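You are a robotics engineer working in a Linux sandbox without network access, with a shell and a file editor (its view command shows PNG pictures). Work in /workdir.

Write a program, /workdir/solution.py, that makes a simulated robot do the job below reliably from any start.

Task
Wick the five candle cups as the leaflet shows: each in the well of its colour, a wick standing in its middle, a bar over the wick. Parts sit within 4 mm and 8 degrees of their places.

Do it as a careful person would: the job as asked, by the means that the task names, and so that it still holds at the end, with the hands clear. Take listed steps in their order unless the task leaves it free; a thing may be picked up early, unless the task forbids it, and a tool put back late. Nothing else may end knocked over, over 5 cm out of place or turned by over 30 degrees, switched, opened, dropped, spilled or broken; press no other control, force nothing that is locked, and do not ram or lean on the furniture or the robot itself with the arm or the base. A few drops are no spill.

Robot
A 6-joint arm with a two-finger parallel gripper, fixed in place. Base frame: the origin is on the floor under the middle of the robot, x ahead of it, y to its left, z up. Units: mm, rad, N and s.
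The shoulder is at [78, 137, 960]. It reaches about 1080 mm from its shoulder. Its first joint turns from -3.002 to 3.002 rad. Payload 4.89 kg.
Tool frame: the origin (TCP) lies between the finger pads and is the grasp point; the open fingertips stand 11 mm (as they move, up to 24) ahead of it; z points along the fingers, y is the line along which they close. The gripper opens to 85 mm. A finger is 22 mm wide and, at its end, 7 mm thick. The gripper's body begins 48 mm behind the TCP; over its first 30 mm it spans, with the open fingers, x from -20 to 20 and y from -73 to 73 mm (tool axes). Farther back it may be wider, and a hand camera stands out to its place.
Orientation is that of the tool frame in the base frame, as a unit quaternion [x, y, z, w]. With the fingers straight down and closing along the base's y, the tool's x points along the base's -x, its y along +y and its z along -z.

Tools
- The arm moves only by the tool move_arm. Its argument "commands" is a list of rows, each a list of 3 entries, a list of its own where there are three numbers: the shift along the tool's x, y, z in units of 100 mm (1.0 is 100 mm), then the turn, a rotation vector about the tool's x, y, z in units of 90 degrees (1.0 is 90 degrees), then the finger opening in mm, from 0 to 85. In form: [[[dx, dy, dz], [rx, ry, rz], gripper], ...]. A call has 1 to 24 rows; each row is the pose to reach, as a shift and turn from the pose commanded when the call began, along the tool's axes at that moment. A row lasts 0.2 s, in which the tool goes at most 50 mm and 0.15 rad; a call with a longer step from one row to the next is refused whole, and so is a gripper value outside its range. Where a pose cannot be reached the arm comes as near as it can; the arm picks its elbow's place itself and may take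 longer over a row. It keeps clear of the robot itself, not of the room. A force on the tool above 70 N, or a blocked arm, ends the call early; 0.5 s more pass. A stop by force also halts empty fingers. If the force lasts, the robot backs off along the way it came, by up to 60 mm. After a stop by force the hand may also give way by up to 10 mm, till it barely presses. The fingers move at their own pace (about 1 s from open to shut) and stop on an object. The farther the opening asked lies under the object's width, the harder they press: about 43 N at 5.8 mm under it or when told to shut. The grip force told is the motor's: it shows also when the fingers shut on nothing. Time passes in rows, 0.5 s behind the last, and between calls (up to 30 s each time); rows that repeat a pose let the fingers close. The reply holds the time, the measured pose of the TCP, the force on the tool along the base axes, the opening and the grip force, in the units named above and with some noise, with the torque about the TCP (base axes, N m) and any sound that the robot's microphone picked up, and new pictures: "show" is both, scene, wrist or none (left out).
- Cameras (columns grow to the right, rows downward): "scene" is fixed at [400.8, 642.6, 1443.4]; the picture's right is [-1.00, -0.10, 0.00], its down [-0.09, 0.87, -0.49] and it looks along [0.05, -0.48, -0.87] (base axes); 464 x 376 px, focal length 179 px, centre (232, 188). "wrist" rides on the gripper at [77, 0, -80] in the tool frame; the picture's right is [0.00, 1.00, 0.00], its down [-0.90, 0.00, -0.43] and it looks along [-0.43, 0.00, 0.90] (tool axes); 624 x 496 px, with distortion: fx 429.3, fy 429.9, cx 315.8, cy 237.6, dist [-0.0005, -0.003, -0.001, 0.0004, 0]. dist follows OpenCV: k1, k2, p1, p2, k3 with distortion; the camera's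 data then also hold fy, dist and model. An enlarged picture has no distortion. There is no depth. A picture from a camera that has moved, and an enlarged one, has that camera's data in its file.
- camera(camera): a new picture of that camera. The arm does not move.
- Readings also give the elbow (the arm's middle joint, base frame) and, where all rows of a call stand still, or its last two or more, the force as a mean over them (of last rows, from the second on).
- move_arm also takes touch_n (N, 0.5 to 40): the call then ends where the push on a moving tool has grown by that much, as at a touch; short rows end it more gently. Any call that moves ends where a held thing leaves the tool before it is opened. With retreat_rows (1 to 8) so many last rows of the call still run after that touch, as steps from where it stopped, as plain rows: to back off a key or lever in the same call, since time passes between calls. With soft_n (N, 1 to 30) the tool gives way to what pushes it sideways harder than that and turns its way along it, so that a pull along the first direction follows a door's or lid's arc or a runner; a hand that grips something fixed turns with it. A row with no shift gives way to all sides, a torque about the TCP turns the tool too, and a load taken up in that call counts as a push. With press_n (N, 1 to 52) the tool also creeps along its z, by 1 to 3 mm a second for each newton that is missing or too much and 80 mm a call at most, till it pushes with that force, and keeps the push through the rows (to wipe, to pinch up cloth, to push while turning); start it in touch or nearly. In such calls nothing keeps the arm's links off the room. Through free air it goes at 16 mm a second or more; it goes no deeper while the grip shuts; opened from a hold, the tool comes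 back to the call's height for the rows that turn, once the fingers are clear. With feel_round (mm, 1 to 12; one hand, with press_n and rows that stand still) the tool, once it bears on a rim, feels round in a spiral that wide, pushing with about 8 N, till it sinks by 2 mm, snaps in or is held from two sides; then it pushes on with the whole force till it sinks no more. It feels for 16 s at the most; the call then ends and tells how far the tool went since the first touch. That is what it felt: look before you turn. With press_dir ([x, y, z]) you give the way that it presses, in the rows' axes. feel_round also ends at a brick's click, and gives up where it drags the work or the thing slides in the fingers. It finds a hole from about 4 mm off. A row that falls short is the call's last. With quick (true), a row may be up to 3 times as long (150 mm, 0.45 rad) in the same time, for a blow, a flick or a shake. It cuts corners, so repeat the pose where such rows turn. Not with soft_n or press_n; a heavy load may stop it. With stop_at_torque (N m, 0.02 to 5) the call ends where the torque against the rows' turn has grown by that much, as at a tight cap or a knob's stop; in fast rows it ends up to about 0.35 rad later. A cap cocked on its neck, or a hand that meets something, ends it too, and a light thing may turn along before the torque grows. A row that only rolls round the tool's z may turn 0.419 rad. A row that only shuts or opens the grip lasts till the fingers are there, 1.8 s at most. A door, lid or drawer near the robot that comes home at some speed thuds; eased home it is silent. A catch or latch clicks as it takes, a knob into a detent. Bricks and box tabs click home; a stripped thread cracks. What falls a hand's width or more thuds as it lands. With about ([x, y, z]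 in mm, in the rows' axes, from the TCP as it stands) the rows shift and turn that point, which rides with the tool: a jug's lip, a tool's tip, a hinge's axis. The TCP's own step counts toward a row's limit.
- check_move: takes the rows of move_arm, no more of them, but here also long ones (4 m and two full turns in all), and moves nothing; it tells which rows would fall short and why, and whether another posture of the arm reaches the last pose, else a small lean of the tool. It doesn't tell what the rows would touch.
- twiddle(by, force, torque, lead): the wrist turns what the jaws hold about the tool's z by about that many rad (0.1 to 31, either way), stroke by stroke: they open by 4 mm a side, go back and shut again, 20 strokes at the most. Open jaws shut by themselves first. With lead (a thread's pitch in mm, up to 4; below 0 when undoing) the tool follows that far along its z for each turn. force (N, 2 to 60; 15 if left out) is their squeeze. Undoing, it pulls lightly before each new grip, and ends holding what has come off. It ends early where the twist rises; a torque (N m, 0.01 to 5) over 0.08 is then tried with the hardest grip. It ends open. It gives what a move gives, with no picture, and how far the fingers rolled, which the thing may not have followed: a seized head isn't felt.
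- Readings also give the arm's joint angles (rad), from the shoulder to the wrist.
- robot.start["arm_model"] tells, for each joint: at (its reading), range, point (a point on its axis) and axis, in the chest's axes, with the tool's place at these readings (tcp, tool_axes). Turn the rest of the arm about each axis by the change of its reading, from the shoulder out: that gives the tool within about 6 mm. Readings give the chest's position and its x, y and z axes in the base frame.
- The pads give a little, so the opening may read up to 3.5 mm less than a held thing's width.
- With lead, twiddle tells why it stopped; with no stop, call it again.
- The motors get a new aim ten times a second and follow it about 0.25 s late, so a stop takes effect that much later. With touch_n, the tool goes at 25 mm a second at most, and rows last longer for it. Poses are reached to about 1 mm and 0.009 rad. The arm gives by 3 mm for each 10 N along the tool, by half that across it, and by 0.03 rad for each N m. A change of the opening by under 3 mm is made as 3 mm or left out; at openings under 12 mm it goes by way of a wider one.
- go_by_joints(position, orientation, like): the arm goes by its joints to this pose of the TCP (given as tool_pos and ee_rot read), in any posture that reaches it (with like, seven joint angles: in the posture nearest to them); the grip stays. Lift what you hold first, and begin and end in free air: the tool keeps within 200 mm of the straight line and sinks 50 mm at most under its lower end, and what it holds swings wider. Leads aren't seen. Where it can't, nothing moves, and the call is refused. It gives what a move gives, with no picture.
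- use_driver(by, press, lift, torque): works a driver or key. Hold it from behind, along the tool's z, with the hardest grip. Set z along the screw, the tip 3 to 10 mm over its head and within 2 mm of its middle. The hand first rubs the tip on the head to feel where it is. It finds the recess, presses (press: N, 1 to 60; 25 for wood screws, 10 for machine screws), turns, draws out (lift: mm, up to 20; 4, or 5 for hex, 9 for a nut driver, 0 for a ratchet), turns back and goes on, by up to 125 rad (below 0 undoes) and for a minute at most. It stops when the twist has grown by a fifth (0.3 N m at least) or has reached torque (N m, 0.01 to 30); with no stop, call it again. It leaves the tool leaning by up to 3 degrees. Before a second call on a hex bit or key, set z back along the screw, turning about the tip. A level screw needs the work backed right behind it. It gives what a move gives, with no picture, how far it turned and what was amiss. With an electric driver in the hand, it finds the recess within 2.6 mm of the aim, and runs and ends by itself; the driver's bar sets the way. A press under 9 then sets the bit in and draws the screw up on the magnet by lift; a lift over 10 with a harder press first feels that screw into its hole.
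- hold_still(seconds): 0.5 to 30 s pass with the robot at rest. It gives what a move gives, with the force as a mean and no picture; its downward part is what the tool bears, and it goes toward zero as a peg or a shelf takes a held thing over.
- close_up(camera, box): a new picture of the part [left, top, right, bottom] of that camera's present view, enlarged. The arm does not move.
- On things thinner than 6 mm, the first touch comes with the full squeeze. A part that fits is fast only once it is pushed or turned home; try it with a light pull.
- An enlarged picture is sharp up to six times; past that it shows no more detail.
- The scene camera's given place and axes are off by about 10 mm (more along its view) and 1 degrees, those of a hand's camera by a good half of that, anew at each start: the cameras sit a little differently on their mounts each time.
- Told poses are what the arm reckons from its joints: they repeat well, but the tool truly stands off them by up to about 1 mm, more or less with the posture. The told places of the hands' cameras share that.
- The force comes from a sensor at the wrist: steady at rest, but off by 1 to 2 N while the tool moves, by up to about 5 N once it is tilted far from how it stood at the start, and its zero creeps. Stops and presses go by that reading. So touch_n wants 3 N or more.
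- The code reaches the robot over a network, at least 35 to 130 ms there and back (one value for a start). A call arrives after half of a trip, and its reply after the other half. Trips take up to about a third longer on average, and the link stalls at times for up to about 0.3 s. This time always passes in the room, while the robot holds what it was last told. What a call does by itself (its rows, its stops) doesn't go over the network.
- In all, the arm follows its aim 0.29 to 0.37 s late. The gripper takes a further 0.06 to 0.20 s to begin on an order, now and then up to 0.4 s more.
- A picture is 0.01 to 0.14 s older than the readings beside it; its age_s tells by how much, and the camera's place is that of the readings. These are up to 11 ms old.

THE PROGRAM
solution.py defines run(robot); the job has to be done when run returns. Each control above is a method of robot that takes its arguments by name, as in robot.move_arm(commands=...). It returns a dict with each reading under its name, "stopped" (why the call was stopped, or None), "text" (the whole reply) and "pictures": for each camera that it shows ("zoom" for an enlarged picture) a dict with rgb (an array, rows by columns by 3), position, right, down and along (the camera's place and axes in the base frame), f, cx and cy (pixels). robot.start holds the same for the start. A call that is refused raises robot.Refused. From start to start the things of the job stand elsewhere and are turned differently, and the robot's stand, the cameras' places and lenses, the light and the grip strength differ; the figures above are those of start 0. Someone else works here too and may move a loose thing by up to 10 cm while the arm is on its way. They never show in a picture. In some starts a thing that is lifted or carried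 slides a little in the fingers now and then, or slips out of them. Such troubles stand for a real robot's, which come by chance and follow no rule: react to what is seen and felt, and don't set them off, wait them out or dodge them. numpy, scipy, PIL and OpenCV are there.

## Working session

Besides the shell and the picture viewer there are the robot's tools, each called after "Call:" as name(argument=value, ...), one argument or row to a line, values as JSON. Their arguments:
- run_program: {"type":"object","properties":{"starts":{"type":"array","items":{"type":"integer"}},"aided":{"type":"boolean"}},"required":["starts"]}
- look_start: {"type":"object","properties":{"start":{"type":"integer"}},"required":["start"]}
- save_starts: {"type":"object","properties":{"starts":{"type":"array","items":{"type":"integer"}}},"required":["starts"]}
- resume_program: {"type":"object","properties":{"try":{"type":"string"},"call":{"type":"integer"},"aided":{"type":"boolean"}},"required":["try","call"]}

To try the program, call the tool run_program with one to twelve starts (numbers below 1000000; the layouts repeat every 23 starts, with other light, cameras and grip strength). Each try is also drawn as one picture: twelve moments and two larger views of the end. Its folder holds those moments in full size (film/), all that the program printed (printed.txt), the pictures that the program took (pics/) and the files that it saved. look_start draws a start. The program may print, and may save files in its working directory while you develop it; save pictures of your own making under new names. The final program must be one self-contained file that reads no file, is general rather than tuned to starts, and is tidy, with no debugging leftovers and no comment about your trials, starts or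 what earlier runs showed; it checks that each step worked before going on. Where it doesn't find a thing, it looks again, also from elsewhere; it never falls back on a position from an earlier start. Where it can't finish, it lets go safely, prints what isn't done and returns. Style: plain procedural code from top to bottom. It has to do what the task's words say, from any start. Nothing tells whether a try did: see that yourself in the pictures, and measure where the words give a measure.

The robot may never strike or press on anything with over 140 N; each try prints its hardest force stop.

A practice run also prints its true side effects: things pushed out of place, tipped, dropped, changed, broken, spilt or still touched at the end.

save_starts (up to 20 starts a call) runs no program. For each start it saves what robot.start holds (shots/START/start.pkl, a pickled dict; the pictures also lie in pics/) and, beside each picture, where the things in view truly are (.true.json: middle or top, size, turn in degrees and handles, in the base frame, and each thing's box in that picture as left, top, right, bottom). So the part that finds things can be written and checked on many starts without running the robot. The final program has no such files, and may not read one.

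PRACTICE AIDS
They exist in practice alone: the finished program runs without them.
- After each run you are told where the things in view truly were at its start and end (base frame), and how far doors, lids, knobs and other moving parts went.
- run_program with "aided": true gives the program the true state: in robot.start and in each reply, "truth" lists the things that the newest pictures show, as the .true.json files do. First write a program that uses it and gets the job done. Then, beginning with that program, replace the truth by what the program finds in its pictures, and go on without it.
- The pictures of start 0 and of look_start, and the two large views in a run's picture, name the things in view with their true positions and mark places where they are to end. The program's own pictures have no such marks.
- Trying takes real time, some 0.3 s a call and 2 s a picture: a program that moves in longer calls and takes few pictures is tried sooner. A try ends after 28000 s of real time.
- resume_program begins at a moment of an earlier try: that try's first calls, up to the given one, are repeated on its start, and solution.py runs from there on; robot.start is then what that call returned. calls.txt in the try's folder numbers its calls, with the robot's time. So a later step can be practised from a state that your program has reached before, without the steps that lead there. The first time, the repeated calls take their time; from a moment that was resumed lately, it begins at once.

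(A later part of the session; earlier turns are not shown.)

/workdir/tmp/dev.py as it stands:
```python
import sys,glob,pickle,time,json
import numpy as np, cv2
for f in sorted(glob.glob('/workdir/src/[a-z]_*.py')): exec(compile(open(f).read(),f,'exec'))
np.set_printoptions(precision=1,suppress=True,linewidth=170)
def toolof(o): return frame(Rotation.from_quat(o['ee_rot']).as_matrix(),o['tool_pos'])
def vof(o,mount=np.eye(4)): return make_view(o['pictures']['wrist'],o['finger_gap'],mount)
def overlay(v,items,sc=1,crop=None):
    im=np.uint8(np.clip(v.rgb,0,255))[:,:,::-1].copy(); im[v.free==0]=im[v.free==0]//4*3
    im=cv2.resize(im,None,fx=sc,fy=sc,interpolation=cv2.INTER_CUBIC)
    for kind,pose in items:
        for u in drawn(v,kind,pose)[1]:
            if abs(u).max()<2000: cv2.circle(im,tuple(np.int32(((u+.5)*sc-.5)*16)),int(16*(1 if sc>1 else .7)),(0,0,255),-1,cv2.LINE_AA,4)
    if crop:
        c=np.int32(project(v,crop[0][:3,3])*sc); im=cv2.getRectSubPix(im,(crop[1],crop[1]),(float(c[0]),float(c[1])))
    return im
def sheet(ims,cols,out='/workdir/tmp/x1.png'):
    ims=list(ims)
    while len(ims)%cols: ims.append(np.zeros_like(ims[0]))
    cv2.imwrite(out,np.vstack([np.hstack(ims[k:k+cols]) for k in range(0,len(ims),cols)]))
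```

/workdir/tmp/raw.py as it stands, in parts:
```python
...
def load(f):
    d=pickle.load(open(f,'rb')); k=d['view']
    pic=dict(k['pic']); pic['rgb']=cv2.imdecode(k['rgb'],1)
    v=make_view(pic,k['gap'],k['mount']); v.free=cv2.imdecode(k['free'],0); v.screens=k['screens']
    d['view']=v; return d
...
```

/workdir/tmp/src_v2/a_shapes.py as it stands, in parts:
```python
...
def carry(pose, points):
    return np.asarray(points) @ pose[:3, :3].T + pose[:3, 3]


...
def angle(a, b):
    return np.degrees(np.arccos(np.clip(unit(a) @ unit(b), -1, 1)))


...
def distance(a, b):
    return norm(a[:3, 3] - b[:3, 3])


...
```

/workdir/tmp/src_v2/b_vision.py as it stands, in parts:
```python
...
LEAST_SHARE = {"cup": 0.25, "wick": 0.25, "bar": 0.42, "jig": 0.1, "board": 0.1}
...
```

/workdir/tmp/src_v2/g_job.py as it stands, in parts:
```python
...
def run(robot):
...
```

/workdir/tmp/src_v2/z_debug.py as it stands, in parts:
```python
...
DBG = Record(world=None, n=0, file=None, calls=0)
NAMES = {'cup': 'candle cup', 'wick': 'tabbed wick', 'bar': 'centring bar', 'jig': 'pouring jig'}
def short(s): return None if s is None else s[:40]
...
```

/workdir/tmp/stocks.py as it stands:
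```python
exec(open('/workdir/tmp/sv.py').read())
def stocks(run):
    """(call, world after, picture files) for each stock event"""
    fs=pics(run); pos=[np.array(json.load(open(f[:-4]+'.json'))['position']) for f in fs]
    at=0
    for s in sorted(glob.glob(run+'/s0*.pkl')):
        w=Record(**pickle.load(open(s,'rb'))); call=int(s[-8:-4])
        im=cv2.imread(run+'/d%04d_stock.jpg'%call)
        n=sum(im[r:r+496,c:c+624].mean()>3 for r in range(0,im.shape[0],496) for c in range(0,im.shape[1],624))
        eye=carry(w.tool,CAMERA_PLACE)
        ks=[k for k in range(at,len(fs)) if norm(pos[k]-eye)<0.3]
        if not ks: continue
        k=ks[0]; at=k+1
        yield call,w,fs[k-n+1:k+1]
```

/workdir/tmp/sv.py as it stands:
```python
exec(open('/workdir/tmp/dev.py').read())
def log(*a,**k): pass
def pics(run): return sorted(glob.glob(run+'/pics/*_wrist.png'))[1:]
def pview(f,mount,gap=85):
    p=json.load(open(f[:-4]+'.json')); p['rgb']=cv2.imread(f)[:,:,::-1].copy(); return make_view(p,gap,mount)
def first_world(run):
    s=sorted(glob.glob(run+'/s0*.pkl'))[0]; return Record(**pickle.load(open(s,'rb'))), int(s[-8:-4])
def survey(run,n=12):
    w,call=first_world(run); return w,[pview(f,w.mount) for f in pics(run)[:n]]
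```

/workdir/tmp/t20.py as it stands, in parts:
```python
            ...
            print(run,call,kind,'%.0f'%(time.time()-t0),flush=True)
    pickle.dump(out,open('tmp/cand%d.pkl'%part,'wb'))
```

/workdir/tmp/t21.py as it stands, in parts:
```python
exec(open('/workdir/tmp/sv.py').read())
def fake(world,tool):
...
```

```bash
cd /workdir && sleep 330; tail -n 1 tmp/c0.log tmp/c1.log; pgrep -f t20.py; cat > tmp/t22.py <<'E'
exec(open('/workdir/tmp/sv.py').read())
C=[c for k in (0,1) for c in pickle.load(open('tmp/cand%d.pkl'%k,'rb'))]
NAME={'wick':'tabbed wick','bar':'centring bar'}
def truths(run,kind):
    i=int(run.split('start')[1])%23; o=[]
    for s in (i,i+23):
        for c in ('scene','wrist'):
            try: o+=[t['centre'] for t in json.load(open(f'shots/{s}/pics/000_{c}.true.json'))['things'] if t['name']==NAME[kind]]
            except FileNotFoundError: pass
    return np.array(o).reshape(-1,3)
def feats(c):
    rows=[]
    for d in c['det']:
        if d['share']<LEAST_SHARE[c['kind']]: continue
        ev=d['w']*np.exp(-.5*(d['off']/max(.9,190/d['d']))**2); L=d['local']
        grp=(abs(L[:,0])>27.5)&(np.hypot(L[:,0],L[:,1])>6) if c['kind']=='bar' else L[:,2]<-36
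        rows.append((ev.mean(),d['share'],ev[grp].mean() if grp.any() else 0,ev[~grp].mean() if (~grp).any() else 0))
    rows.sort(reverse=True); r=np.array(rows[:len(rows)-len(rows)//3]); return len(rows),r.mean(0)
seen=[]
for kind in ('bar','wick'):
    rows=[]
    for c in C:
        if c['kind']!=kind: continue
        T=truths(c['run'],kind); dt=norm(T-c['pose'][:3,3],axis=1).min() if len(T) else 999
        dup=[o for o in C if o is not c and o['run']==c['run'] and o['call']==c['call'] and o['kind']==kind and distance(o['pose'],c['pose'])<13 and (max(o['marks']),id(o))>(max(c['marks']),id(c))]
        if dup: continue
        n,f=feats(c); b=carry(inv(c['board']),c['pose'][:3,3])
        rows.append((dt<5,max(c['marks']),'%s %4d nv%2d (%4d,%4d,%3d) t%3d m4 %.2f m9 %.2f k%d n%d share %.2f ends/tab %.2f rest %.2f known %3d %s'%(c['run'][5:].replace('_start','/').ljust(7),c['call'],c['nv'],*b,angle(c['pose'][:3,2],Z),max(c['marks'][:4]),max(c['marks']),np.argmax(c['marks']),n,f[1],f[2],f[3],c['known'],'incup' if c['incup'] else ''),f))
    T=[r for r in rows if r[0]]; F=[r for r in rows if not r[0]]
    print(kind,'true',len(T),'marks',np.percentile([r[1]*100 for r in T],[0,5,25,50]),'share',np.percentile([r[3][1]*100 for r in T],[0,5,25,50]),'ends',np.percentile([r[3][2]*100 for r in T],[0,5,25,50]),'rest',np.percentile([r[3][3]*100 for r in T],[0,5,25,50]))
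    for r in sorted(T,key=lambda r:r[1])[:12]: print('  T',r[2])
    print(' others',len(F))
    for r in sorted(F,key=lambda r:-r[1]):
        if r[1]>.47 and not (r[1]>.69 and r[3][1]>.8 and min(r[3][2:])>.55): print('  ?',r[2])
E
python tmp/t22.py
```

```text
==> tmp/c0.log <==
runs/011_start7 175 bar 15

==> tmp/c1.log <==
runs/011_start9 192 bar 16
bar true 131 marks [49.4 60.8 66.3 70.7] share [52.7 75.3 89.4 94. ] ends [29.1 47.1 54.4 59.9] rest [59.8 66.4 76.6 80.3]
  T 011/5     56 nv 4 ( 277,  97, 13) t 12 m4 0.00 m9 0.49 k7 n2 share 0.59 ends/tab 0.29 rest 0.60 known   5 
  T 010/14    79 nv 3 ( 236, 115,  6) t 89 m4 0.55 m9 0.55 k3 n3 share 0.96 ends/tab 0.48 rest 0.63 known   0 
  T 011/29   125 nv 3 ( 289, 103,  8) t 88 m4 0.56 m9 0.56 k0 n2 share 1.00 ends/tab 0.52 rest 0.60 known   0 
  T 011/29    12 nv12 ( 289, 104,  7) t 90 m4 0.57 m9 0.57 k0 n5 share 1.00 ends/tab 0.54 rest 0.62 known   0 
  T 011/37   185 nv13 ( 235, 115,  6) t 87 m4 0.58 m9 0.58 k2 n5 share 0.91 ends/tab 0.56 rest 0.60 known 111 
  T 011/29   120 nv13 ( 289, 104,  7) t 89 m4 0.58 m9 0.58 k0 n5 share 1.00 ends/tab 0.56 rest 0.60 known   0 
  T 011/37    12 nv12 ( 236, 114,  7) t 88 m4 0.46 m9 0.60 k5 n5 share 0.89 ends/tab 0.54 rest 0.65 known  81 
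  T 011/9     12 nv12 ( 377, 126,  6) t 90 m4 0.62 m9 0.62 k1 n3 share 0.95 ends/tab 0.56 rest 0.67 known   0 
  T 010/1     53 nv 3 ( 228, -25, 16) t175 m4 0.00 m9 0.63 k4 n2 share 0.59 ends/tab 0.63 rest 0.68 known   4 
  T 011/26    56 nv 4 ( 251,  85, 11) t 11 m4 0.63 m9 0.63 k4 n2 share 0.86 ends/tab 0.44 rest 0.78 known   0 
  T 010/12    12 nv12 ( 378, -19, 12) t 13 m4 0.63 m9 0.63 k6 n5 share 0.96 ends/tab 0.48 rest 0.77 known   0 
  T 010/2    101 nv 4 ( 262, 135,  2) t  9 m4 0.63 m9 0.63 k0 n2 share 0.98 ends/tab 0.47 rest 0.78 known   0 
 others 209
  ? 010/20   127 nv 4 (-127, 147, 26) t 64 m4 0.82 m9 0.82 k3 n2 share 0.57 ends/tab 0.62 rest 0.88 known 411 
  ? 010/1    192 nv 4 (-150, 138,  7) t 68 m4 0.81 m9 0.81 k1 n2 share 0.54 ends/tab 0.55 rest 0.90 known  90 
  ? 010/1    183 nv 4 (-147, 139,  4) t 68 m4 0.80 m9 0.80 k1 n2 share 0.52 ends/tab 0.54 rest 0.89 known  93 
  ? 010/1    110 nv 4 (-142, 138,  7) t 68 m4 0.77 m9 0.79 k4 n2 share 0.49 ends/tab 0.60 rest 0.86 known 400 
  ? 011/9    192 nv 4 (-112, 147, 28) t 66 m4 0.79 m9 0.79 k3 n2 share 0.48 ends/tab 0.21 rest 0.86 known  67 
  ? 010/1    205 nv 4 (-149, 139,  5) t 65 m4 0.78 m9 0.78 k1 n3 share 0.69 ends/tab 0.67 rest 0.83 known  93 
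  ? 010/1    209 nv 4 (-154, 138,  9) t 65 m4 0.69 m9 0.78 k5 n3 share 0.68 ends/tab 0.66 rest 0.83 known  90 
  ? 010/1    196 nv 4 (-156, 138,  7) t 65 m4 0.00 m9 0.76 k5 n3 share 0.58 ends/tab 0.66 rest 0.80 known  91 
  ? 011/26   153 nv 4 (  40, 142, 39) t 65 m4 0.76 m9 0.76 k2 n3 share 0.48 ends/tab 0.27 rest 0.78 known  56 
  ? 011/7     56 nv 4 (-123, 140, 42) t 65 m4 0.66 m9 0.76 k7 n3 share 0.57 ends/tab 0.39 rest 0.85 known 405 
  ? 011/9     56 nv 4 (-121, 145, 33) t 65 m4 0.75 m9 0.75 k3 n3 share 0.54 ends/tab 0.49 rest 0.86 known 381 
  ? 011/26   153 nv 4 (-117, 143, 46) t113 m4 0.00 m9 0.75 k4 n4 share 0.52 ends/tab 0.54 rest 0.80 known  52 
  ? 010/12   168 nv 4 ( -29, 148, 25) t 65 m4 0.75 m9 0.75 k0 n2 share 0.48 ends/tab 0.13 rest 0.80 known  67 
  ? 011/9    180 nv 4 ( -31, 145, 32) t 65 m4 0.74 m9 0.74 k3 n3 share 0.49 ends/tab 0.21 rest 0.83 known  62 
  ? 011/37   185 nv13 (-115, 144, 33) t 62 m4 0.74 m9 0.74 k1 n2 share 0.46 ends/tab 0.17 rest 0.82 known   0 
  ? 010/1    183 nv 4 (-138, 132, 21) t 68 m4 0.52 m9 0.74 k7 n3 share 0.63 ends/tab 0.57 rest 0.85 known  77 
  ? 010/12   168 nv 4 ( 108, 146, 30) t 64 m4 0.74 m9 0.74 k3 n3 share 0.46 ends/tab 0.14 rest 0.81 known  65 
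  ? 010/1    205 nv 4 (-151, 132, 22) t 68 m4 0.46 m9 0.74 k7 n3 share 0.60 ends/tab 0.46 rest 0.88 known  76 
  ? 011/23   107 nv 4 (  38, 147, 27) t 65 m4 0.74 m9 0.74 k1 n3 share 0.57 ends/tab 0.55 rest 0.79 known 199 
  ? 010/1    192 nv 4 (-147, 131, 23) t 68 m4 0.54 m9 0.73 k7 n3 share 0.63 ends/tab 0.49 rest 0.87 known  75 
  ? 010/1    183 nv 4 (-152, 131, 23) t 68 m4 0.55 m9 0.72 k6 n3 share 0.55 ends/tab 0.47 rest 0.85 known  75 
  ? 010/12   168 nv 4 (-110, 145, 31) t 65 m4 0.72 m9 0.72 k0 n2 share 0.49 ends/tab 0.16 rest 0.80 known  64 
  ? 011/7    175 nv 4 (  33, 146, 30) t 64 m4 0.71 m9 0.71 k2 n2 share 0.47 ends/tab 0.27 rest 0.78 known  65 
  ? 011/7    117 nv 4 ( 290, 160,  1) t  8 m4 0.71 m9 0.71 k2 n2 share 0.76 ends/tab 0.57 rest 0.82 known   0 
  ? 010/20   185 nv 4 ( 117, 150, 22) t 64 m4 0.31 m9 0.70 k4 n3 share 0.56 ends/tab 0.42 rest 0.84 known  68 
  ? 011/9    180 nv 4 (-117, 146, 38) t114 m4 0.47 m9 0.70 k5 n2 share 0.60 ends/tab 0.27 rest 0.85 known  58 
  ? 011/10    56 nv 4 ( 130, 148, 25) t 65 m4 0.70 m9 0.70 k2 n2 share 0.57 ends/tab 0.39 rest 0.79 known 176 
  ? 011/9    105 nv 4 ( -33, 145, 32) t 65 m4 0.56 m9 0.70 k4 n3 share 0.56 ends/tab 0.24 rest 0.80 known 294 
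  ? 010/20   127 nv 4 ( -31, 147, 27) t 64 m4 0.70 m9 0.70 k0 n3 share 0.53 ends/tab 0.39 rest 0.82 known 325 
  ? 010/1    209 nv 4 (-150, 131, 24) t 68 m4 0.69 m9 0.69 k2 n3 share 0.53 ends/tab 0.40 rest 0.87 known  74 
  ? 010/20   171 nv 4 (-118, 143, 36) t 64 m4 0.69 m9 0.69 k0 n2 share 0.48 ends/tab 0.08 rest 0.78 known  55 
  ? 011/9     56 nv 4 ( 129, 147, 28) t 66 m4 0.68 m9 0.68 k2 n3 share 0.60 ends/tab 0.25 rest 0.81 known 131 
  ? 011/7    117 nv 4 (  33, 147, 27) t 65 m4 0.61 m9 0.68 k4 n3 share 0.56 ends/tab 0.45 rest 0.76 known 258 
  ? 011/26    56 nv 4 (  45, 142, 39) t 66 m4 0.46 m9 0.68 k4 n4 share 0.60 ends/tab 0.38 rest 0.82 known 215 
  ? 011/23    57 nv 4 ( 129, 149, 23) t 64 m4 0.67 m9 0.67 k2 n2 share 0.51 ends/tab 0.44 rest 0.76 known 109 
  ? 011/7     12 nv12 ( -11, 147, 36) t117 m4 0.67 m9 0.67 k3 n3 share 0.99 ends/tab 0.45 rest 0.87 known 305 
  ? 010/12   168 nv 4 ( -38, 141, 41) t 66 m4 0.67 m9 0.67 k1 n2 share 0.52 ends/tab 0.04 rest 0.79 known  56 
  ? 010/1    110 nv 4 (-151, 130, 26) t 68 m4 0.39 m9 0.67 k5 n3 share 0.65 ends/tab 0.39 rest 0.86 known 409 
  ? 011/9    166 nv 4 ( 114, 145, 33) t 65 m4 0.67 m9 0.67 k3 n3 share 0.47 ends/tab 0.32 rest 0.73 known  60 
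  ? 011/26   153 nv 4 ( -31, 143, 36) t 65 m4 0.67 m9 0.67 k2 n3 share 0.54 ends/tab 0.23 rest 0.72 known  59 
  ? 011/29   161 nv 4 ( 131, 146, 30) t 65 m4 0.66 m9 0.66 k3 n3 share 0.59 ends/tab 0.08 rest 0.83 known 163 
  ? 011/26    56 nv 4 ( 118, 147, 27) t 65 m4 0.66 m9 0.66 k3 n3 share 0.56 ends/tab 0.31 rest 0.80 known 147 
  ? 010/12   168 nv 4 (-116, 142, 48) t112 m4 0.45 m9 0.66 k5 n3 share 0.48 ends/tab 0.42 rest 0.67 known  50 
  ? 011/9    192 nv 4 ( 106, 143, 47) t113 m4 0.38 m9 0.65 k5 n3 share 0.55 ends/tab 0.22 rest 0.77 known  55 
  ? 011/29   125 nv 3 ( -38, 140, 44) t 67 m4 0.00 m9 0.65 k6 n2 share 0.61 ends/tab 0.24 rest 0.80 known 308 
  ? 010/1    196 nv 4 (-139, 131, 23) t 69 m4 0.51 m9 0.65 k6 n2 share 0.56 ends/tab 0.38 rest 0.84 known  76 
  ? 011/10   153 nv 4 ( -31, 143, 35) t 65 m4 0.65 m9 0.65 k2 n4 share 0.55 ends/tab 0.05 rest 0.72 known  61 
  ? 011/10   153 nv 4 (  29, 145, 41) t114 m4 0.52 m9 0.65 k5 n4 share 0.61 ends/tab 0.29 rest 0.78 known  57 
  ? 011/26   153 nv 4 (-134, 148, 34) t112 m4 0.36 m9 0.65 k4 n3 share 0.55 ends/tab 0.32 rest 0.84 known  57 
  ? 011/7    175 nv 4 ( 128, 147, 39) t113 m4 0.64 m9 0.64 k2 n3 share 0.50 ends/tab 0.29 rest 0.72 known  53 
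  ? 011/26   105 nv 4 ( 120, 145, 32) t 66 m4 0.64 m9 0.64 k3 n3 share 0.52 ends/tab 0.36 rest 0.74 known 144 
  ? 011/9    192 nv 4 (  41, 146, 40) t114 m4 0.52 m9 0.62 k8 n4 share 0.61 ends/tab 0.28 rest 0.76 known  58 
  ? 011/26    56 nv 4 ( 287, 150, -1) t  8 m4 0.62 m9 0.62 k5 n2 share 0.87 ends/tab 0.46 rest 0.75 known   0 
  ? 010/14   187 nv13 (  33, -84,  7) t 89 m4 0.62 m9 0.62 k0 n5 share 0.97 ends/tab 0.59 rest 0.65 known   0 
  ? 011/29   204 nv 4 ( -41, 146, 39) t113 m4 0.49 m9 0.62 k6 n4 share 0.61 ends/tab 0.22 rest 0.76 known  58 
  ? 011/37   189 nv 4 (-115, 143, 46) t110 m4 0.62 m9 0.62 k2 n3 share 0.49 ends/tab 0.27 rest 0.62 known  15 
  ? 011/9    192 nv 4 ( -41, 146, 39) t114 m4 0.49 m9 0.62 k7 n4 share 0.64 ends/tab 0.33 rest 0.74 known  59 
  ? 011/29    66 nv 4 ( 116, 147, 28) t 68 m4 0.46 m9 0.61 k6 n3 share 0.49 ends/tab 0.30 rest 0.72 known 175 
  ? 011/26   105 nv 4 ( -29, 147, 26) t 66 m4 0.61 m9 0.61 k2 n4 share 0.46 ends/tab 0.23 rest 0.79 known 287 
  ? 011/7    175 nv 4 (-117, 146, 40) t114 m4 0.55 m9 0.61 k4 n2 share 0.59 ends/tab 0.24 rest 0.73 known  57 
  ? 010/12   168 nv 4 (  40, 146, 38) t115 m4 0.00 m9 0.61 k6 n4 share 0.63 ends/tab 0.34 rest 0.76 known  60 
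  ? 010/12   168 nv 4 ( 119, 144, 43) t113 m4 0.61 m9 0.61 k3 n3 share 0.45 ends/tab 0.28 rest 0.63 known  52 
  ? 011/23    57 nv 4 ( -31, 149, 23) t 64 m4 0.60 m9 0.60 k2 n3 share 0.53 ends/tab 0.34 rest 0.73 known 267 
  ? 011/7    175 nv 4 ( -30, 148, 36) t114 m4 0.51 m9 0.60 k4 n4 share 0.59 ends/tab 0.22 rest 0.75 known  62 
  ? 010/20   171 nv 4 ( -33, 151, 28) t115 m4 0.48 m9 0.60 k4 n4 share 0.63 ends/tab 0.41 rest 0.73 known  71 
  ? 010/20   185 nv 4 ( -31, 149, 32) t114 m4 0.51 m9 0.60 k5 n4 share 0.58 ends/tab 0.25 rest 0.76 known  66 
  ? 010/20   205 nv 4 ( -41, 145, 42) t113 m4 0.51 m9 0.60 k6 n4 share 0.61 ends/tab 0.24 rest 0.70 known  57 
  ? 011/23   167 nv 4 (  57, 148, 25) t 65 m4 0.28 m9 0.60 k5 n2 share 0.51 ends/tab 0.12 rest 0.71 known  62 
  ? 011/26   153 nv 4 ( 107, 144, 43) t114 m4 0.48 m9 0.59 k5 n3 share 0.54 ends/tab 0.20 rest 0.74 known  58 
  ? 011/9    166 nv 4 ( -32, 147, 27) t 64 m4 0.59 m9 0.59 k3 n4 share 0.49 ends/tab 0.22 rest 0.73 known  68 
  ? 011/9    166 nv 4 (  36, 145, 43) t114 m4 0.43 m9 0.59 k7 n4 share 0.71 ends/tab 0.20 rest 0.79 known  60 
  ? 010/20   185 nv 4 (-109, 146, 39) t113 m4 0.37 m9 0.59 k8 n3 share 0.55 ends/tab 0.25 rest 0.70 known  59 
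  ? 011/10   105 nv 4 (-121, 142, 37) t 65 m4 0.58 m9 0.58 k3 n3 share 0.53 ends/tab 0.24 rest 0.71 known 404 
  ? 011/9    166 nv 4 (-117, 147, 38) t114 m4 0.44 m9 0.58 k5 n2 share 0.58 ends/tab 0.27 rest 0.75 known  58 
  ? 010/20   185 nv 4 (  32, 149, 33) t115 m4 0.51 m9 0.58 k4 n4 share 0.66 ends/tab 0.32 rest 0.77 known  65 
  ? 011/26   153 nv 4 ( -52, 144, 35) t 65 m4 0.58 m9 0.58 k2 n4 share 0.47 ends/tab 0.11 rest 0.74 known  55 
  ? 010/1    192 nv 4 ( -80, 118, 31) t 29 m4 0.58 m9 0.58 k1 n4 share 0.76 ends/tab 0.54 rest 0.63 known  58 
  ? 011/9     56 nv 4 (  75,  55, 32) t 81 m4 0.58 m9 0.58 k2 n4 share 0.75 ends/tab 0.59 rest 0.57 known 177 
  ? 010/1    205 nv 4 ( -80, 118, 31) t 29 m4 0.57 m9 0.57 k0 n4 share 0.76 ends/tab 0.54 rest 0.62 known  58 
  ? 010/1    183 nv 4 ( -80, 118, 30) t 28 m4 0.57 m9 0.57 k1 n4 share 0.76 ends/tab 0.52 rest 0.64 known  58 
  ? 011/9    166 nv 4 ( -39, 141, 50) t112 m4 0.51 m9 0.57 k7 n4 share 0.60 ends/tab 0.27 rest 0.65 known  52 
  ? 011/10    12 nv12 (  43, 148, 33) t119 m4 0.41 m9 0.57 k6 n4 share 0.91 ends/tab 0.40 rest 0.73 known 255 
  ? 011/7     12 nv12 (-152, 149, 16) t 35 m4 0.57 m9 0.57 k0 n4 share 0.60 ends/tab 0.52 rest 0.61 known 435 
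  ? 011/29   204 nv 4 (  33, 144, 34) t 65 m4 0.54 m9 0.57 k5 n4 share 0.47 ends/tab 0.27 rest 0.68 known 118 
  ? 010/20   205 nv 4 (-117, 146, 38) t108 m4 0.50 m9 0.56 k4 n3 share 0.48 ends/tab 0.16 rest 0.60 known  56 
  ? 011/7     56 nv 4 ( 135, 151, 27) t113 m4 0.44 m9 0.56 k4 n3 share 0.62 ends/tab 0.26 rest 0.82 known 156 
  ? 011/9    180 nv 4 ( 114, 146, 29) t 65 m4 0.56 m9 0.56 k3 n2 share 0.52 ends/tab 0.40 rest 0.64 known  64 
  ? 011/7    175 nv 4 (  54, 145, 32) t 66 m4 0.56 m9 0.56 k2 n3 share 0.44 ends/tab 0.14 rest 0.67 known  57 
  ? 011/37   164 nv 4 ( 237, 115, 13) t 85 m4 0.47 m9 0.56 k5 n2 share 0.84 ends/tab 0.51 rest 0.59 known 109 
  ? 011/37    71 nv 4 ( 246,  35,  9) t  9 m4 0.56 m9 0.56 k0 n2 share 0.62 ends/tab 0.46 rest 0.67 known   5 
  ? 010/20   171 nv 4 ( -40, 143, 44) t112 m4 0.36 m9 0.56 k7 n4 share 0.63 ends/tab 0.35 rest 0.63 known  56 
  ? 011/7     12 nv12 ( -34, 148, 34) t116 m4 0.56 m9 0.56 k1 n3 share 0.92 ends/tab 0.33 rest 0.76 known 327 
  ? 011/5     56 nv 4 ( 242,  76,  5) t  5 m4 0.55 m9 0.55 k1 n3 share 0.53 ends/tab 0.68 rest 0.52 known  43 
  ? 010/12    12 nv12 ( -16, 148, 33) t115 m4 0.55 m9 0.55 k2 n3 share 0.89 ends/tab 0.31 rest 0.75 known 290 
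  ? 011/9    142 nv 3 ( 333,  16, 20) t 31 m4 0.55 m9 0.55 k1 n2 share 0.73 ends/tab 0.42 rest 0.68 known 118 
  ? 011/9    142 nv 3 ( 333,  -7, 20) t 31 m4 0.55 m9 0.55 k1 n2 share 0.72 ends/tab 0.39 rest 0.68 known 141 
  ? 010/1    209 nv 4 ( -80, 118, 32) t 29 m4 0.55 m9 0.55 k1 n4 share 0.76 ends/tab 0.54 rest 0.57 known  58 
  ? 011/7     12 nv12 (  38, 147, 35) t116 m4 0.29 m9 0.55 k6 n4 share 0.87 ends/tab 0.35 rest 0.72 known 255 
  ? 011/10    12 nv12 (   0, 149, 32) t119 m4 0.32 m9 0.54 k6 n3 share 0.99 ends/tab 0.36 rest 0.76 known 296 
  ? 010/14   128 nv 4 (  68,  55, 30) t 81 m4 0.54 m9 0.54 k2 n4 share 0.90 ends/tab 0.52 rest 0.57 known 138 
  ? 011/7    175 nv 4 (  39, 144, 44) t113 m4 0.44 m9 0.54 k5 n4 share 0.63 ends/tab 0.35 rest 0.64 known  56 
  ? 011/9    166 nv 4 ( 106, 143, 47) t112 m4 0.40 m9 0.54 k7 n3 share 0.68 ends/tab 0.13 rest 0.71 known  57 
  ? 010/12    12 nv12 ( 101, 152, 26) t118 m4 0.38 m9 0.54 k8 n4 share 0.81 ends/tab 0.37 rest 0.70 known 190 
  ? 011/37    71 nv 4 (-117, 141, 41) t 66 m4 0.54 m9 0.54 k3 n3 share 0.56 ends/tab 0.21 rest 0.68 known   0 
  ? 011/23   107 nv 4 ( 131, 150, 22) t 64 m4 0.54 m9 0.54 k2 n3 share 0.49 ends/tab 0.18 rest 0.79 known 107 
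  ? 010/20   205 nv 4 ( -33, 151, 28) t115 m4 0.49 m9 0.54 k5 n4 share 0.59 ends/tab 0.25 rest 0.72 known  71 
  ? 010/1    196 nv 4 ( -80, 118, 31) t 28 m4 0.53 m9 0.53 k1 n4 share 0.75 ends/tab 0.51 rest 0.57 known  58 
  ? 011/23    57 nv 4 (  53, 148, 24) t 64 m4 0.39 m9 0.53 k7 n2 share 0.53 ends/tab 0.14 rest 0.70 known 183 
  ? 011/37   172 nv 4 ( 238, 115, 12) t 86 m4 0.47 m9 0.53 k5 n2 share 0.84 ends/tab 0.47 rest 0.57 known 110 
  ? 010/12   168 nv 4 ( 131, 150, 30) t111 m4 0.34 m9 0.52 k6 n3 share 0.49 ends/tab 0.29 rest 0.60 known  60 
  ? 011/10   153 nv 4 ( 109, 144, 44) t110 m4 0.44 m9 0.52 k4 n3 share 0.55 ends/tab 0.07 rest 0.64 known  56 
  ? 011/26    12 nv12 ( 118, 151, 28) t119 m4 0.37 m9 0.52 k7 n5 share 0.76 ends/tab 0.34 rest 0.71 known 149 
  ? 010/4     12 nv12 (-271,-141,  3) t 11 m4 0.52 m9 0.52 k5 n2 share 0.75 ends/tab 0.38 rest 0.71 known 537 
  ? 010/14    97 nv 3 ( 234, 120, 15) t 19 m4 0.52 m9 0.52 k1 n2 share 0.75 ends/tab 0.39 rest 0.69 known   9 
  ? 010/20   185 nv 4 ( -39, 141, 40) t 69 m4 0.52 m9 0.52 k2 n4 share 0.44 ends/tab 0.21 rest 0.56 known  56 
  ? 011/29    66 nv 4 (  37, 144, 43) t113 m4 0.40 m9 0.52 k6 n4 share 0.78 ends/tab 0.22 rest 0.73 known 241 
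  ? 011/37   189 nv 4 ( 238, 115, 11) t 86 m4 0.48 m9 0.52 k5 n2 share 0.83 ends/tab 0.47 rest 0.56 known 110 
  ? 011/23   167 nv 4 (  39, 146, 39) t112 m4 0.38 m9 0.51 k8 n4 share 0.63 ends/tab 0.23 rest 0.60 known  58 
  ? 011/23   167 nv 4 (-106, 141, 47) t107 m4 0.51 m9 0.51 k3 n3 share 0.54 ends/tab 0.51 rest 0.51 known  54 
  ? 010/12   100 nv 3 ( 342,  73,  9) t 37 m4 0.51 m9 0.51 k0 n2 share 0.62 ends/tab 0.31 rest 0.64 known  49 
  ? 011/23    12 nv12 (  41, 148, 21) t 71 m4 0.45 m9 0.51 k7 n3 share 0.52 ends/tab 0.20 rest 0.80 known 195 
  ? 010/12   113 nv 4 ( 117, 148, 25) t 68 m4 0.50 m9 0.50 k3 n3 share 0.49 ends/tab 0.20 rest 0.66 known 175 
< truncated lines 142-176 >
...? 011/5     56 nv 4 (  70,  86, 54) t 15 m4 0.76 m9 0.76 k0 n3 share 0.26 ends/tab 0.00 rest 0.76 known 194 incup
  ? 010/20   127 nv 4 (  72, 106, 60) t  0 m4 0.76 m9 0.76 k0 n4 share 0.65 ends/tab 0.00 rest 0.76 known   4 incup
  ? 010/1    205 nv 4 (-149,  73, 58) t  0 m4 0.76 m9 0.76 k0 n3 share 0.40 ends/tab 0.00 rest 0.76 known   5 incup
  ? 010/20   171 nv 4 (  72, 106, 60) t  0 m4 0.75 m9 0.75 k0 n4 share 0.65 ends/tab 0.00 rest 0.75 known   4 incup
  ? 010/12   113 nv 4 (  72, 107, 60) t  0 m4 0.75 m9 0.75 k0 n4 share 0.61 ends/tab 0.00 rest 0.75 known   4 incup
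  ? 011/9     56 nv 4 (  71,  84, 57) t 14 m4 0.74 m9 0.74 k0 n3 share 0.30 ends/tab 0.00 rest 0.74 known 210 incup
  ? 011/7     56 nv 4 (  70,  84, 57) t 15 m4 0.72 m9 0.72 k0 n3 share 0.30 ends/tab 0.00 rest 0.72 known 211 incup
  ? 011/9    142 nv 3 (  71, 107, 67) t  2 m4 0.69 m9 0.72 k6 n3 share 0.47 ends/tab 0.49 rest 0.72 known   1 incup
  ? 011/10    56 nv 4 (  71,  84, 58) t 14 m4 0.67 m9 0.72 k5 n3 share 0.30 ends/tab 0.00 rest 0.72 known 210 incup
  ? 010/1    183 nv 4 (-150,  73, 59) t  2 m4 0.72 m9 0.72 k0 n3 share 0.42 ends/tab 0.00 rest 0.72 known   4 incup
  ? 011/23    57 nv 4 (  70,  85, 52) t 15 m4 0.71 m9 0.72 k4 n3 share 0.26 ends/tab 0.00 rest 0.72 known 212 incup
  ? 010/1    196 nv 4 (-149,  73, 58) t  0 m4 0.72 m9 0.72 k0 n3 share 0.40 ends/tab 0.00 rest 0.72 known   6 incup
  ? 010/1    192 nv 4 (-149,  73, 59) t  0 m4 0.72 m9 0.72 k0 n3 share 0.40 ends/tab 0.00 rest 0.72 known   6 incup
  ? 011/26   105 nv 4 (  72,  84, 56) t 14 m4 0.63 m9 0.71 k4 n3 share 0.30 ends/tab 0.00 rest 0.71 known  22 incup
  ? 010/1    209 nv 4 (-149,  73, 58) t  0 m4 0.70 m9 0.70 k0 n3 share 0.39 ends/tab 0.00 rest 0.70 known   5 incup
  ? 010/2    180 nv 3 (  70, 106, 60) t  1 m4 0.55 m9 0.69 k4 n3 share 0.38 ends/tab 0.00 rest 0.69 known   4 incup
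  ? 010/2    170 nv 4 (-142, 105, 59) t  0 m4 0.69 m9 0.69 k1 n2 share 0.38 ends/tab 0.00 rest 0.69 known 142 incup
  ? 010/14   187 nv13 (  72, 108, 59) t  0 m4 0.68 m9 0.68 k1 n4 share 0.36 ends/tab 0.00 rest 0.68 known   5 incup
  ? 011/37    71 nv 4 (  71,  85, 52) t 14 m4 0.68 m9 0.68 k0 n3 share 0.26 ends/tab 0.00 rest 0.68 known 211 incup
  ? 010/2    213 nv13 (  70, 105, 60) t  2 m4 0.68 m9 0.68 k1 n3 share 0.38 ends/tab 0.00 rest 0.68 known   4 incup
  ? 011/26    56 nv 4 (  68,  84, 57) t 15 m4 0.68 m9 0.68 k3 n3 share 0.30 ends/tab 0.00 rest 0.68 known 212 incup
  ? 010/14   200 nv 4 ( -72, 106, 61) t  5 m4 0.61 m9 0.68 k7 n3 share 0.34 ends/tab 0.00 rest 0.68 known   6 incup
  ? 011/29   204 nv 4 ( 122, 119, 60) t  6 m4 0.67 m9 0.67 k0 n3 share 0.47 ends/tab 0.00 rest 0.67 known  24 incup
  ? 010/1     12 nv12 (-366, -13, 44) t 15 m4 0.67 m9 0.67 k0 n3 share 0.36 ends/tab 0.01 rest 0.76 known 536 incup
  ? 010/20   185 nv 4 ( 124, 111, 53) t 16 m4 0.66 m9 0.66 k0 n3 share 0.27 ends/tab 0.00 rest 0.66 known  21 incup
  ? 010/1    192 nv 4 ( -53,  71, 59) t 12 m4 0.66 m9 0.66 k0 n3 share 0.33 ends/tab 0.00 rest 0.66 known  22 incup
  ? 011/23    12 nv12 (-325, -23, 39) t 27 m4 0.66 m9 0.66 k1 n3 share 0.37 ends/tab 0.77 rest 0.64 known 473 incup
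  ? 011/29    66 nv 4 ( 122, 102, 53) t 24 m4 0.57 m9 0.66 k4 n3 share 0.26 ends/tab 0.00 rest 0.66 known 196 incup
  ? 011/5     56 nv 4 ( 121, 104, 57) t 20 m4 0.63 m9 0.65 k4 n3 share 0.32 ends/tab 0.29 rest 0.66 known 177 incup
  ? 010/1    209 nv 4 ( 118,  92, 60) t  2 m4 0.65 m9 0.65 k0 n3 share 0.49 ends/tab 0.00 rest 0.65 known  25 incup
  ? 011/37   124 nv 3 (  70, 105, 64) t  1 m4 0.64 m9 0.64 k0 n2 share 0.84 ends/tab 0.58 rest 0.67 known   0 incup
  ? 011/7     12 nv12 (-300,  11, 40) t 28 m4 0.64 m9 0.64 k3 n3 share 0.34 ends/tab 0.67 rest 0.63 known 477 incup
  ? 011/7     56 nv 4 ( 120, 104, 58) t 18 m4 0.61 m9 0.64 k4 n3 share 0.32 ends/tab 0.00 rest 0.64 known 200 incup
  ? 010/14   200 nv 4 (  72, 108, 60) t  1 m4 0.47 m9 0.64 k5 n4 share 0.37 ends/tab 0.00 rest 0.64 known   4 incup
  ? 010/2    170 nv 4 ( -71, 107, 60) t  0 m4 0.41 m9 0.63 k7 n4 share 0.33 ends/tab 0.00 rest 0.63 known  71 incup
  ? 011/26    12 nv12 (-321,-103, 46) t 28 m4 0.44 m9 0.63 k5 n3 share 0.39 ends/tab 0.11 rest 0.71 known 425 incup
  ? 011/7    175 nv 4 ( 121, 119, 61) t  5 m4 0.63 m9 0.63 k0 n3 share 0.49 ends/tab 0.01 rest 0.71 known  24 incup
  ? 011/37    12 nv12 (-280,-154, 45) t 12 m4 0.62 m9 0.62 k1 n2 share 0.43 ends/tab 0.28 rest 0.73 known 358 incup
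  ? 011/9     56 nv 4 ( 122, 115, 61) t 16 m4 0.61 m9 0.61 k2 n3 share 0.40 ends/tab 0.46 rest 0.66 known 209 incup
  ? 011/10   153 nv 4 ( 122, 104, 51) t 19 m4 0.56 m9 0.61 k4 n3 share 0.26 ends/tab 0.00 rest 0.61 known  22 incup
  ? 010/2    175 nv 3 (  72, 106, 63) t  0 m4 0.61 m9 0.61 k3 n3 share 0.54 ends/tab 0.61 rest 0.60 known   1 incup
  ? 011/7     12 nv12 (-300,-122, 48) t 26 m4 0.60 m9 0.60 k0 n3 share 0.42 ends/tab 0.13 rest 0.73 known 432 incup
  ? 011/9    166 nv 4 (-126,  96, 56) t 28 m4 0.60 m9 0.60 k0 n3 share 0.32 ends/tab 0.00 rest 0.60 known  20 incup
  ? 011/9    166 nv 4 ( 124, 114, 53) t 15 m4 0.60 m9 0.60 k1 n3 share 0.26 ends/tab 0.00 rest 0.60 known  21 incup
  ? 010/1     53 nv 3 ( -93,  69, 53) t 31 m4 0.60 m9 0.60 k0 n2 share 0.32 ends/tab 0.36 rest 0.65 known 335 incup
  ? 010/12   168 nv 4 ( 123, 111, 52) t 12 m4 0.60 m9 0.60 k2 n3 share 0.26 ends/tab 0.00 rest 0.60 known  22 incup
  ? 010/20    12 nv12 (-340, -47, 42) t 31 m4 0.60 m9 0.60 k0 n3 share 0.39 ends/tab 0.48 rest 0.67 known 534 incup
  ? 010/4     49 nv13 (-361,   9, 43) t 19 m4 0.59 m9 0.59 k3 n2 share 0.35 ends/tab 0.09 rest 0.64 known 541 incup
  ? 011/7     56 nv 4 (-123, 101, 51) t 24 m4 0.58 m9 0.59 k4 n3 share 0.26 ends/tab 0.00 rest 0.59 known 376 incup
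  ? 010/4    150 nv 3 (  73,  48,  1) t 85 m4 0.59 m9 0.59 k0 n3 share 0.76 ends/tab 0.07 rest 0.66 known  85 
  ? 011/9    154 nv 3 (  82,  49,  0) t 92 m4 0.59 m9 0.59 k0 n3 share 0.77 ends/tab 0.05 rest 0.67 known  88 
  ? 011/37   189 nv 4 ( 223, 119, 13) t 90 m4 0.59 m9 0.59 k0 n2 share 0.69 ends/tab 0.20 rest 0.60 known  93 
  ? 011/26    12 nv12 ( -22, 147, 27) t 88 m4 0.58 m9 0.58 k0 n3 share 0.91 ends/tab 0.18 rest 0.75 known 321 
  ? 011/29    12 nv12 (-371, -41, 25) t  1 m4 0.58 m9 0.58 k0 n2 share 0.53 ends/tab 0.03 rest 0.75 known   0 incup
  ? 011/5     12 nv12 ( 107, 148, 25) t 91 m4 0.58 m9 0.58 k0 n5 share 0.75 ends/tab 0.03 rest 0.68 known 222 
  ? 011/26    12 nv12 (-334, -85, 31) t  2 m4 0.58 m9 0.58 k0 n3 share 0.60 ends/tab 0.07 rest 0.80 known 442 incup
  ? 010/1    209 nv 4 ( -58,  58, 66) t 17 m4 0.57 m9 0.57 k2 n3 share 0.53 ends/tab 0.32 rest 0.65 known  25 
  ? 011/23   155 nv 3 (  74,  48,  1) t 89 m4 0.57 m9 0.57 k2 n3 share 0.89 ends/tab 0.15 rest 0.72 known  82 
  ? 010/20    12 nv12 (-356,  35, 40) t 27 m4 0.57 m9 0.57 k0 n3 share 0.26 ends/tab 0.00 rest 0.57 known 577 incup
  ? 010/12   100 nv 3 (  74,  49,  0) t 89 m4 0.56 m9 0.56 k1 n3 share 0.88 ends/tab 0.14 rest 0.71 known  84 
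  ? 011/9     12 nv12 ( 111, 148, 25) t 90 m4 0.56 m9 0.56 k0 n5 share 0.73 ends/tab 0.07 rest 0.63 known 243 
  ? 011/9     56 nv 4 (-121, 111, 60) t 14 m4 0.50 m9 0.56 k4 n3 share 0.33 ends/tab 0.00 rest 0.56 known 380 incup
  ? 011/37    12 nv12 ( 112, 148, 25) t 91 m4 0.56 m9 0.56 k0 n5 share 0.84 ends/tab 0.03 rest 0.73 known 243 
  ? 011/29    66 nv 4 (-123, 113, 52) t 11 m4 0.49 m9 0.56 k5 n3 share 0.26 ends/tab 0.00 rest 0.56 known 293 incup
  ? 011/10    12 nv12 (-295,-105, 38) t  4 m4 0.56 m9 0.56 k3 n3 share 0.38 ends/tab 0.35 rest 0.64 known 454 incup
  ? 011/37   172 nv 4 ( 224, 119, 16) t 82 m4 0.56 m9 0.56 k3 n2 share 0.68 ends/tab 0.19 rest 0.58 known  93 
  ? 010/12    12 nv12 (-337,  42, 47) t 25 m4 0.55 m9 0.55 k0 n2 share 0.43 ends/tab 0.20 rest 0.60 known 559 incup
  ? 010/1    196 nv 4 ( -59,  60, 59) t 17 m4 0.55 m9 0.55 k2 n3 share 0.44 ends/tab 0.04 rest 0.67 known  22 incup
  ? 011/23    57 nv 4 (-139,  82, 63) t 17 m4 0.55 m9 0.55 k0 n2 share 0.45 ends/tab 0.50 rest 0.61 known 377 
  ? 010/12    12 nv12 ( 107, 147, 27) t 90 m4 0.55 m9 0.55 k0 n5 share 0.74 ends/tab 0.02 rest 0.63 known 244 
  ? 010/2     12 nv12 (-171,-120, 37) t 25 m4 0.50 m9 0.55 k5 n4 share 0.28 ends/tab 0.42 rest 0.59 known 384 incup
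  ? 011/9    180 nv 4 (-127,  95, 56) t 28 m4 0.55 m9 0.55 k0 n3 share 0.30 ends/tab 0.00 rest 0.55 known  20 incup
  ? 011/5     56 nv 4 (-122, 114, 58) t 14 m4 0.47 m9 0.55 k4 n3 share 0.30 ends/tab 0.00 rest 0.55 known 371 incup
  ? 010/20    12 nv12 (-349,-156, 34) t 15 m4 0.54 m9 0.54 k1 n3 share 0.30 ends/tab 0.64 rest 0.52 known 521 incup
  ? 011/9    142 nv 3 (   2,  82, 60) t 29 m4 0.00 m9 0.54 k7 n2 share 0.41 ends/tab 0.73 rest 0.49 known  23 
  ? 011/37   120 nv 4 ( 225, 120, 14) t 83 m4 0.54 m9 0.54 k1 n2 share 0.75 ends/tab 0.14 rest 0.60 known  95 
  ? 011/7    104 nv 3 ( 126,  96, 60) t 32 m4 0.54 m9 0.54 k0 n2 share 0.33 ends/tab 0.00 rest 0.54 known  55 incup
  ? 010/1     12 nv12 (-295,-116, 44) t 32 m4 0.34 m9 0.54 k4 n3 share 0.37 ends/tab 0.33 rest 0.58 known 439 incup
  ? 011/29    33 nv 3 (  74,  48,  1) t 91 m4 0.54 m9 0.54 k2 n3 share 0.89 ends/tab 0.18 rest 0.67 known 186 
  ? 011/37    71 nv 4 ( 223, 119, 14) t 91 m4 0.54 m9 0.54 k1 n2 share 0.70 ends/tab 0.30 rest 0.57 known 195 
  ? 011/7    155 nv 3 (  74,  48,  2) t 88 m4 0.54 m9 0.54 k1 n3 share 0.89 ends/tab 0.16 rest 0.68 known  83 
  ? 011/7    104 nv 3 (  81,  49,  0) t 89 m4 0.54 m9 0.54 k2 n3 share 0.88 ends/tab 0.12 rest 0.68 known  83 
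  ? 010/20   205 nv 4 (-131,  91, 57) t 28 m4 0.48 m9 0.54 k4 n3 share 0.41 ends/tab 0.41 rest 0.55 known  20 incup
  ? 011/29    33 nv 3 ( 231, -41,  4) t 89 m4 0.53 m9 0.53 k1 n2 share 0.57 ends/tab 0.37 rest 0.54 known  52 
  ? 011/26   153 nv 4 ( 120, 117, 65) t  3 m4 0.53 m9 0.53 k0 n3 share 0.61 ends/tab 0.04 rest 0.67 known  26 
  ? 010/20   102 nv 3 (  74,  48,  1) t 89 m4 0.53 m9 0.53 k1 n3 share 0.89 ends/tab 0.16 rest 0.67 known  82 
  ? 010/12   100 nv 3 ( 119, 108, 58) t 11 m4 0.44 m9 0.53 k4 n2 share 0.32 ends/tab 0.00 rest 0.53 known  47 incup
  ? 011/29    12 nv12 ( 111, 148, 25) t 89 m4 0.53 m9 0.53 k0 n5 share 0.74 ends/tab 0.06 rest 0.59 known 243 
  ? 011/29   204 nv 4 (-126,  96, 56) t 28 m4 0.53 m9 0.53 k0 n3 share 0.31 ends/tab 0.43 rest 0.52 known  20 incup
  ? 010/14    12 nv12 ( 130, 148, 25) t 91 m4 0.53 m9 0.53 k0 n5 share 0.84 ends/tab 0.08 rest 0.68 known 236 
  ? 010/1    205 nv 4 ( -55,  66, 60) t 17 m4 0.53 m9 0.53 k0 n3 share 0.48 ends/tab 0.21 rest 0.61 known  22 incup
  ? 010/4    250 nv 4 ( 118, 115, 65) t  4 m4 0.53 m9 0.53 k0 n3 share 0.56 ends/tab 0.07 rest 0.66 known  27 
  ? 010/4     49 nv13 (-135,  88, 58) t 27 m4 0.53 m9 0.53 k0 n4 share 0.38 ends/tab 0.48 rest 0.54 known 374 incup
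  ? 010/20   114 nv 3 (  74,  48,  1) t 89 m4 0.53 m9 0.53 k1 n3 share 0.88 ends/tab 0.18 rest 0.65 known  82 
  ? 011/26    12 nv12 ( 106, 146, 28) t 90 m4 0.53 m9 0.53 k0 n5 share 0.82 ends/tab 0.10 rest 0.63 known 243 
  ? 010/12   168 nv 4 (-128,  97, 55) t 29 m4 0.53 m9 0.53 k0 n3 share 0.28 ends/tab 0.00 rest 0.53 known  21 incup
  ? 010/2    175 nv 3 ( -74, 109, 60) t  6 m4 0.46 m9 0.53 k7 n2 share 0.36 ends/tab 0.41 rest 0.48 known  74 incup
  ? 011/7     12 nv12 ( -32, 146, 29) t 93 m4 0.53 m9 0.53 k2 n3 share 0.95 ends/tab 0.19 rest 0.68 known 327 
  ? 011/37    71 nv 4 (-126,  92, 62) t 29 m4 0.52 m9 0.53 k4 n3 share 0.32 ends/tab 0.28 rest 0.63 known 348 incup
  ? 011/10    12 nv12 (-333, -23, 44) t 34 m4 0.53 m9 0.53 k3 n3 share 0.32 ends/tab 0.00 rest 0.53 known 504 incup
  ? 010/1    163 nv 3 ( -54,  67, 63) t 26 m4 0.52 m9 0.52 k0 n2 share 0.37 ends/tab 0.50 rest 0.52 known  23 incup
  ? 010/2    180 nv 3 ( -75, 109, 60) t  6 m4 0.52 m9 0.52 k3 n2 share 0.37 ends/tab 0.41 rest 0.47 known  74 incup
  ? 010/4    135 nv 3 (  74,  49,  0) t 88 m4 0.52 m9 0.52 k1 n3 share 0.88 ends/tab 0.12 rest 0.66 known  85 
  ? 011/23    12 nv12 ( -87,-153, 39) t  3 m4 0.52 m9 0.52 k0 n4 share 0.40 ends/tab 0.39 rest 0.51 known 206 incup
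  ? 010/1    158 nv 3 ( -57,  70, 55) t 25 m4 0.52 m9 0.52 k1 n2 share 0.28 ends/tab 0.00 rest 0.52 known  19 incup
  ? 011/10    56 nv 4 (-140,  82, 63) t 17 m4 0.51 m9 0.51 k0 n2 share 0.45 ends/tab 0.49 rest 0.56 known 373 incup
  ? 011/29   120 nv13 ( 136,  88, 57) t 26 m4 0.51 m9 0.51 k1 n4 share 0.44 ends/tab 0.43 rest 0.54 known   0 incup
  ? 011/23    12 nv12 ( -95,-197, 35) t  3 m4 0.51 m9 0.51 k0 n3 share 0.51 ends/tab 0.20 rest 0.66 known 209 incup
  ? 011/26    12 nv12 ( 210, -43,  0) t 89 m4 0.51 m9 0.51 k2 n5 share 0.60 ends/tab 0.51 rest 0.50 known  49 
  ? 010/1    196 nv 4 ( -51,  80, 60) t  2 m4 0.51 m9 0.51 k0 n3 share 0.49 ends/tab 0.00 rest 0.51 known  24 incup
  ? 010/4     49 nv13 ( 136,  89, 53) t 27 m4 0.51 m9 0.51 k2 n4 share 0.30 ends/tab 0.00 rest 0.51 known 179 incup
  ? 010/14    12 nv12 (-266,-159, 37) t 34 m4 0.50 m9 0.51 k5 n2 share 0.38 ends/tab 0.65 rest 0.45 known 345 incup
  ? 011/37   164 nv 4 ( 224, 119, 14) t 79 m4 0.51 m9 0.51 k1 n2 share 0.65 ends/tab 0.13 rest 0.54 known  93 
  ? 011/29    12 nv12 (-366, -77, 38) t 18 m4 0.46 m9 0.50 k4 n3 share 0.32 ends/tab 0.00 rest 0.56 known  38 incup
  ? 010/2    213 nv13 (-149, 108, 59) t  4 m4 0.50 m9 0.50 k0 n3 share 0.35 ends/tab 0.00 rest 0.50 known  78 incup
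  ? 011/10   153 nv 4 ( 119, 116, 62) t  1 m4 0.49 m9 0.49 k0 n3 share 0.54 ends/tab 0.01 rest 0.62 known  26 
  ? 010/14   187 nv13 (-139, 102, 59) t 11 m4 0.47 m9 0.49 k8 n3 share 0.43 ends/tab 0.25 rest 0.52 known  67 incup
  ? 011/5     56 nv 4 (   1,  83, 59) t 16 m4 0.49 m9 0.49 k1 n4 share 0.38 ends/tab 0.30 rest 0.52 known 247 incup
  ? 011/29    12 nv12 (-290, -59, 46) t 17 m4 0.49 m9 0.49 k0 n3 share 0.35 ends/tab 0.31 rest 0.49 known  86 incup
  ? 010/4     12 nv12 (-177, -17, 39) t 27 m4 0.49 m9 0.49 k3 n4 share 0.34 ends/tab 0.37 rest 0.50 known 359 incup
  ? 011/37   189 nv 4 (-124, 113, 56) t 17 m4 0.48 m9 0.48 k1 n3 share 0.30 ends/tab 0.00 rest 0.48 known  22 incup
  ? 010/12    12 nv12 ( -38, -75, 42) t 15 m4 0.48 m9 0.48 k0 n5 share 0.50 ends/tab 0.37 rest 0.54 known 249 incup
  ? 011/29   139 nv14 ( 166, 109, 52) t 17 m4 0.48 m9 0.48 k0 n2 share 0.26 ends/tab 0.00 rest 0.48 known  94 incup
  ? 010/4    250 nv 4 (-128,  94, 55) t 31 m4 0.48 m9 0.48 k0 n3 share 0.29 ends/tab 0.23 rest 0.49 known  21 incup
  ? 010/12    12 nv12 ( 314, 153, -5) t 87 m4 0.48 m9 0.48 k3 n4 share 0.46 ends/tab 0.27 rest 0.65 known 247 
  ? 010/4    150 nv 3 (  12,  90, 60) t 28 m4 0.48 m9 0.48 k3 n2 share 0.35 ends/tab 0.00 rest 0.48 known  21 incup
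  ? 011/26    56 nv 4 (-135,  81, 67) t 16 m4 0.48 m9 0.48 k0 n2 share 0.48 ends/tab 0.49 rest 0.51 known 362 
  ? 011/37   189 nv 4 ( 119, 116, 62) t  2 m4 0.48 m9 0.48 k0 n3 share 0.55 ends/tab 0.00 rest 0.54 known  25 
  ? 011/7    117 nv 4 (-150,  82, 61) t  0 m4 0.47 m9 0.47 k0 n2 share 0.41 ends/tab 0.00 rest 0.47 known  24 incup
  ? 011/29    33 nv 3 ( 269,-120,  6) t 96 m4 0.47 m9 0.47 k1 n3 share 1.00 ends/tab 0.20 rest 0.62 known  45 
```

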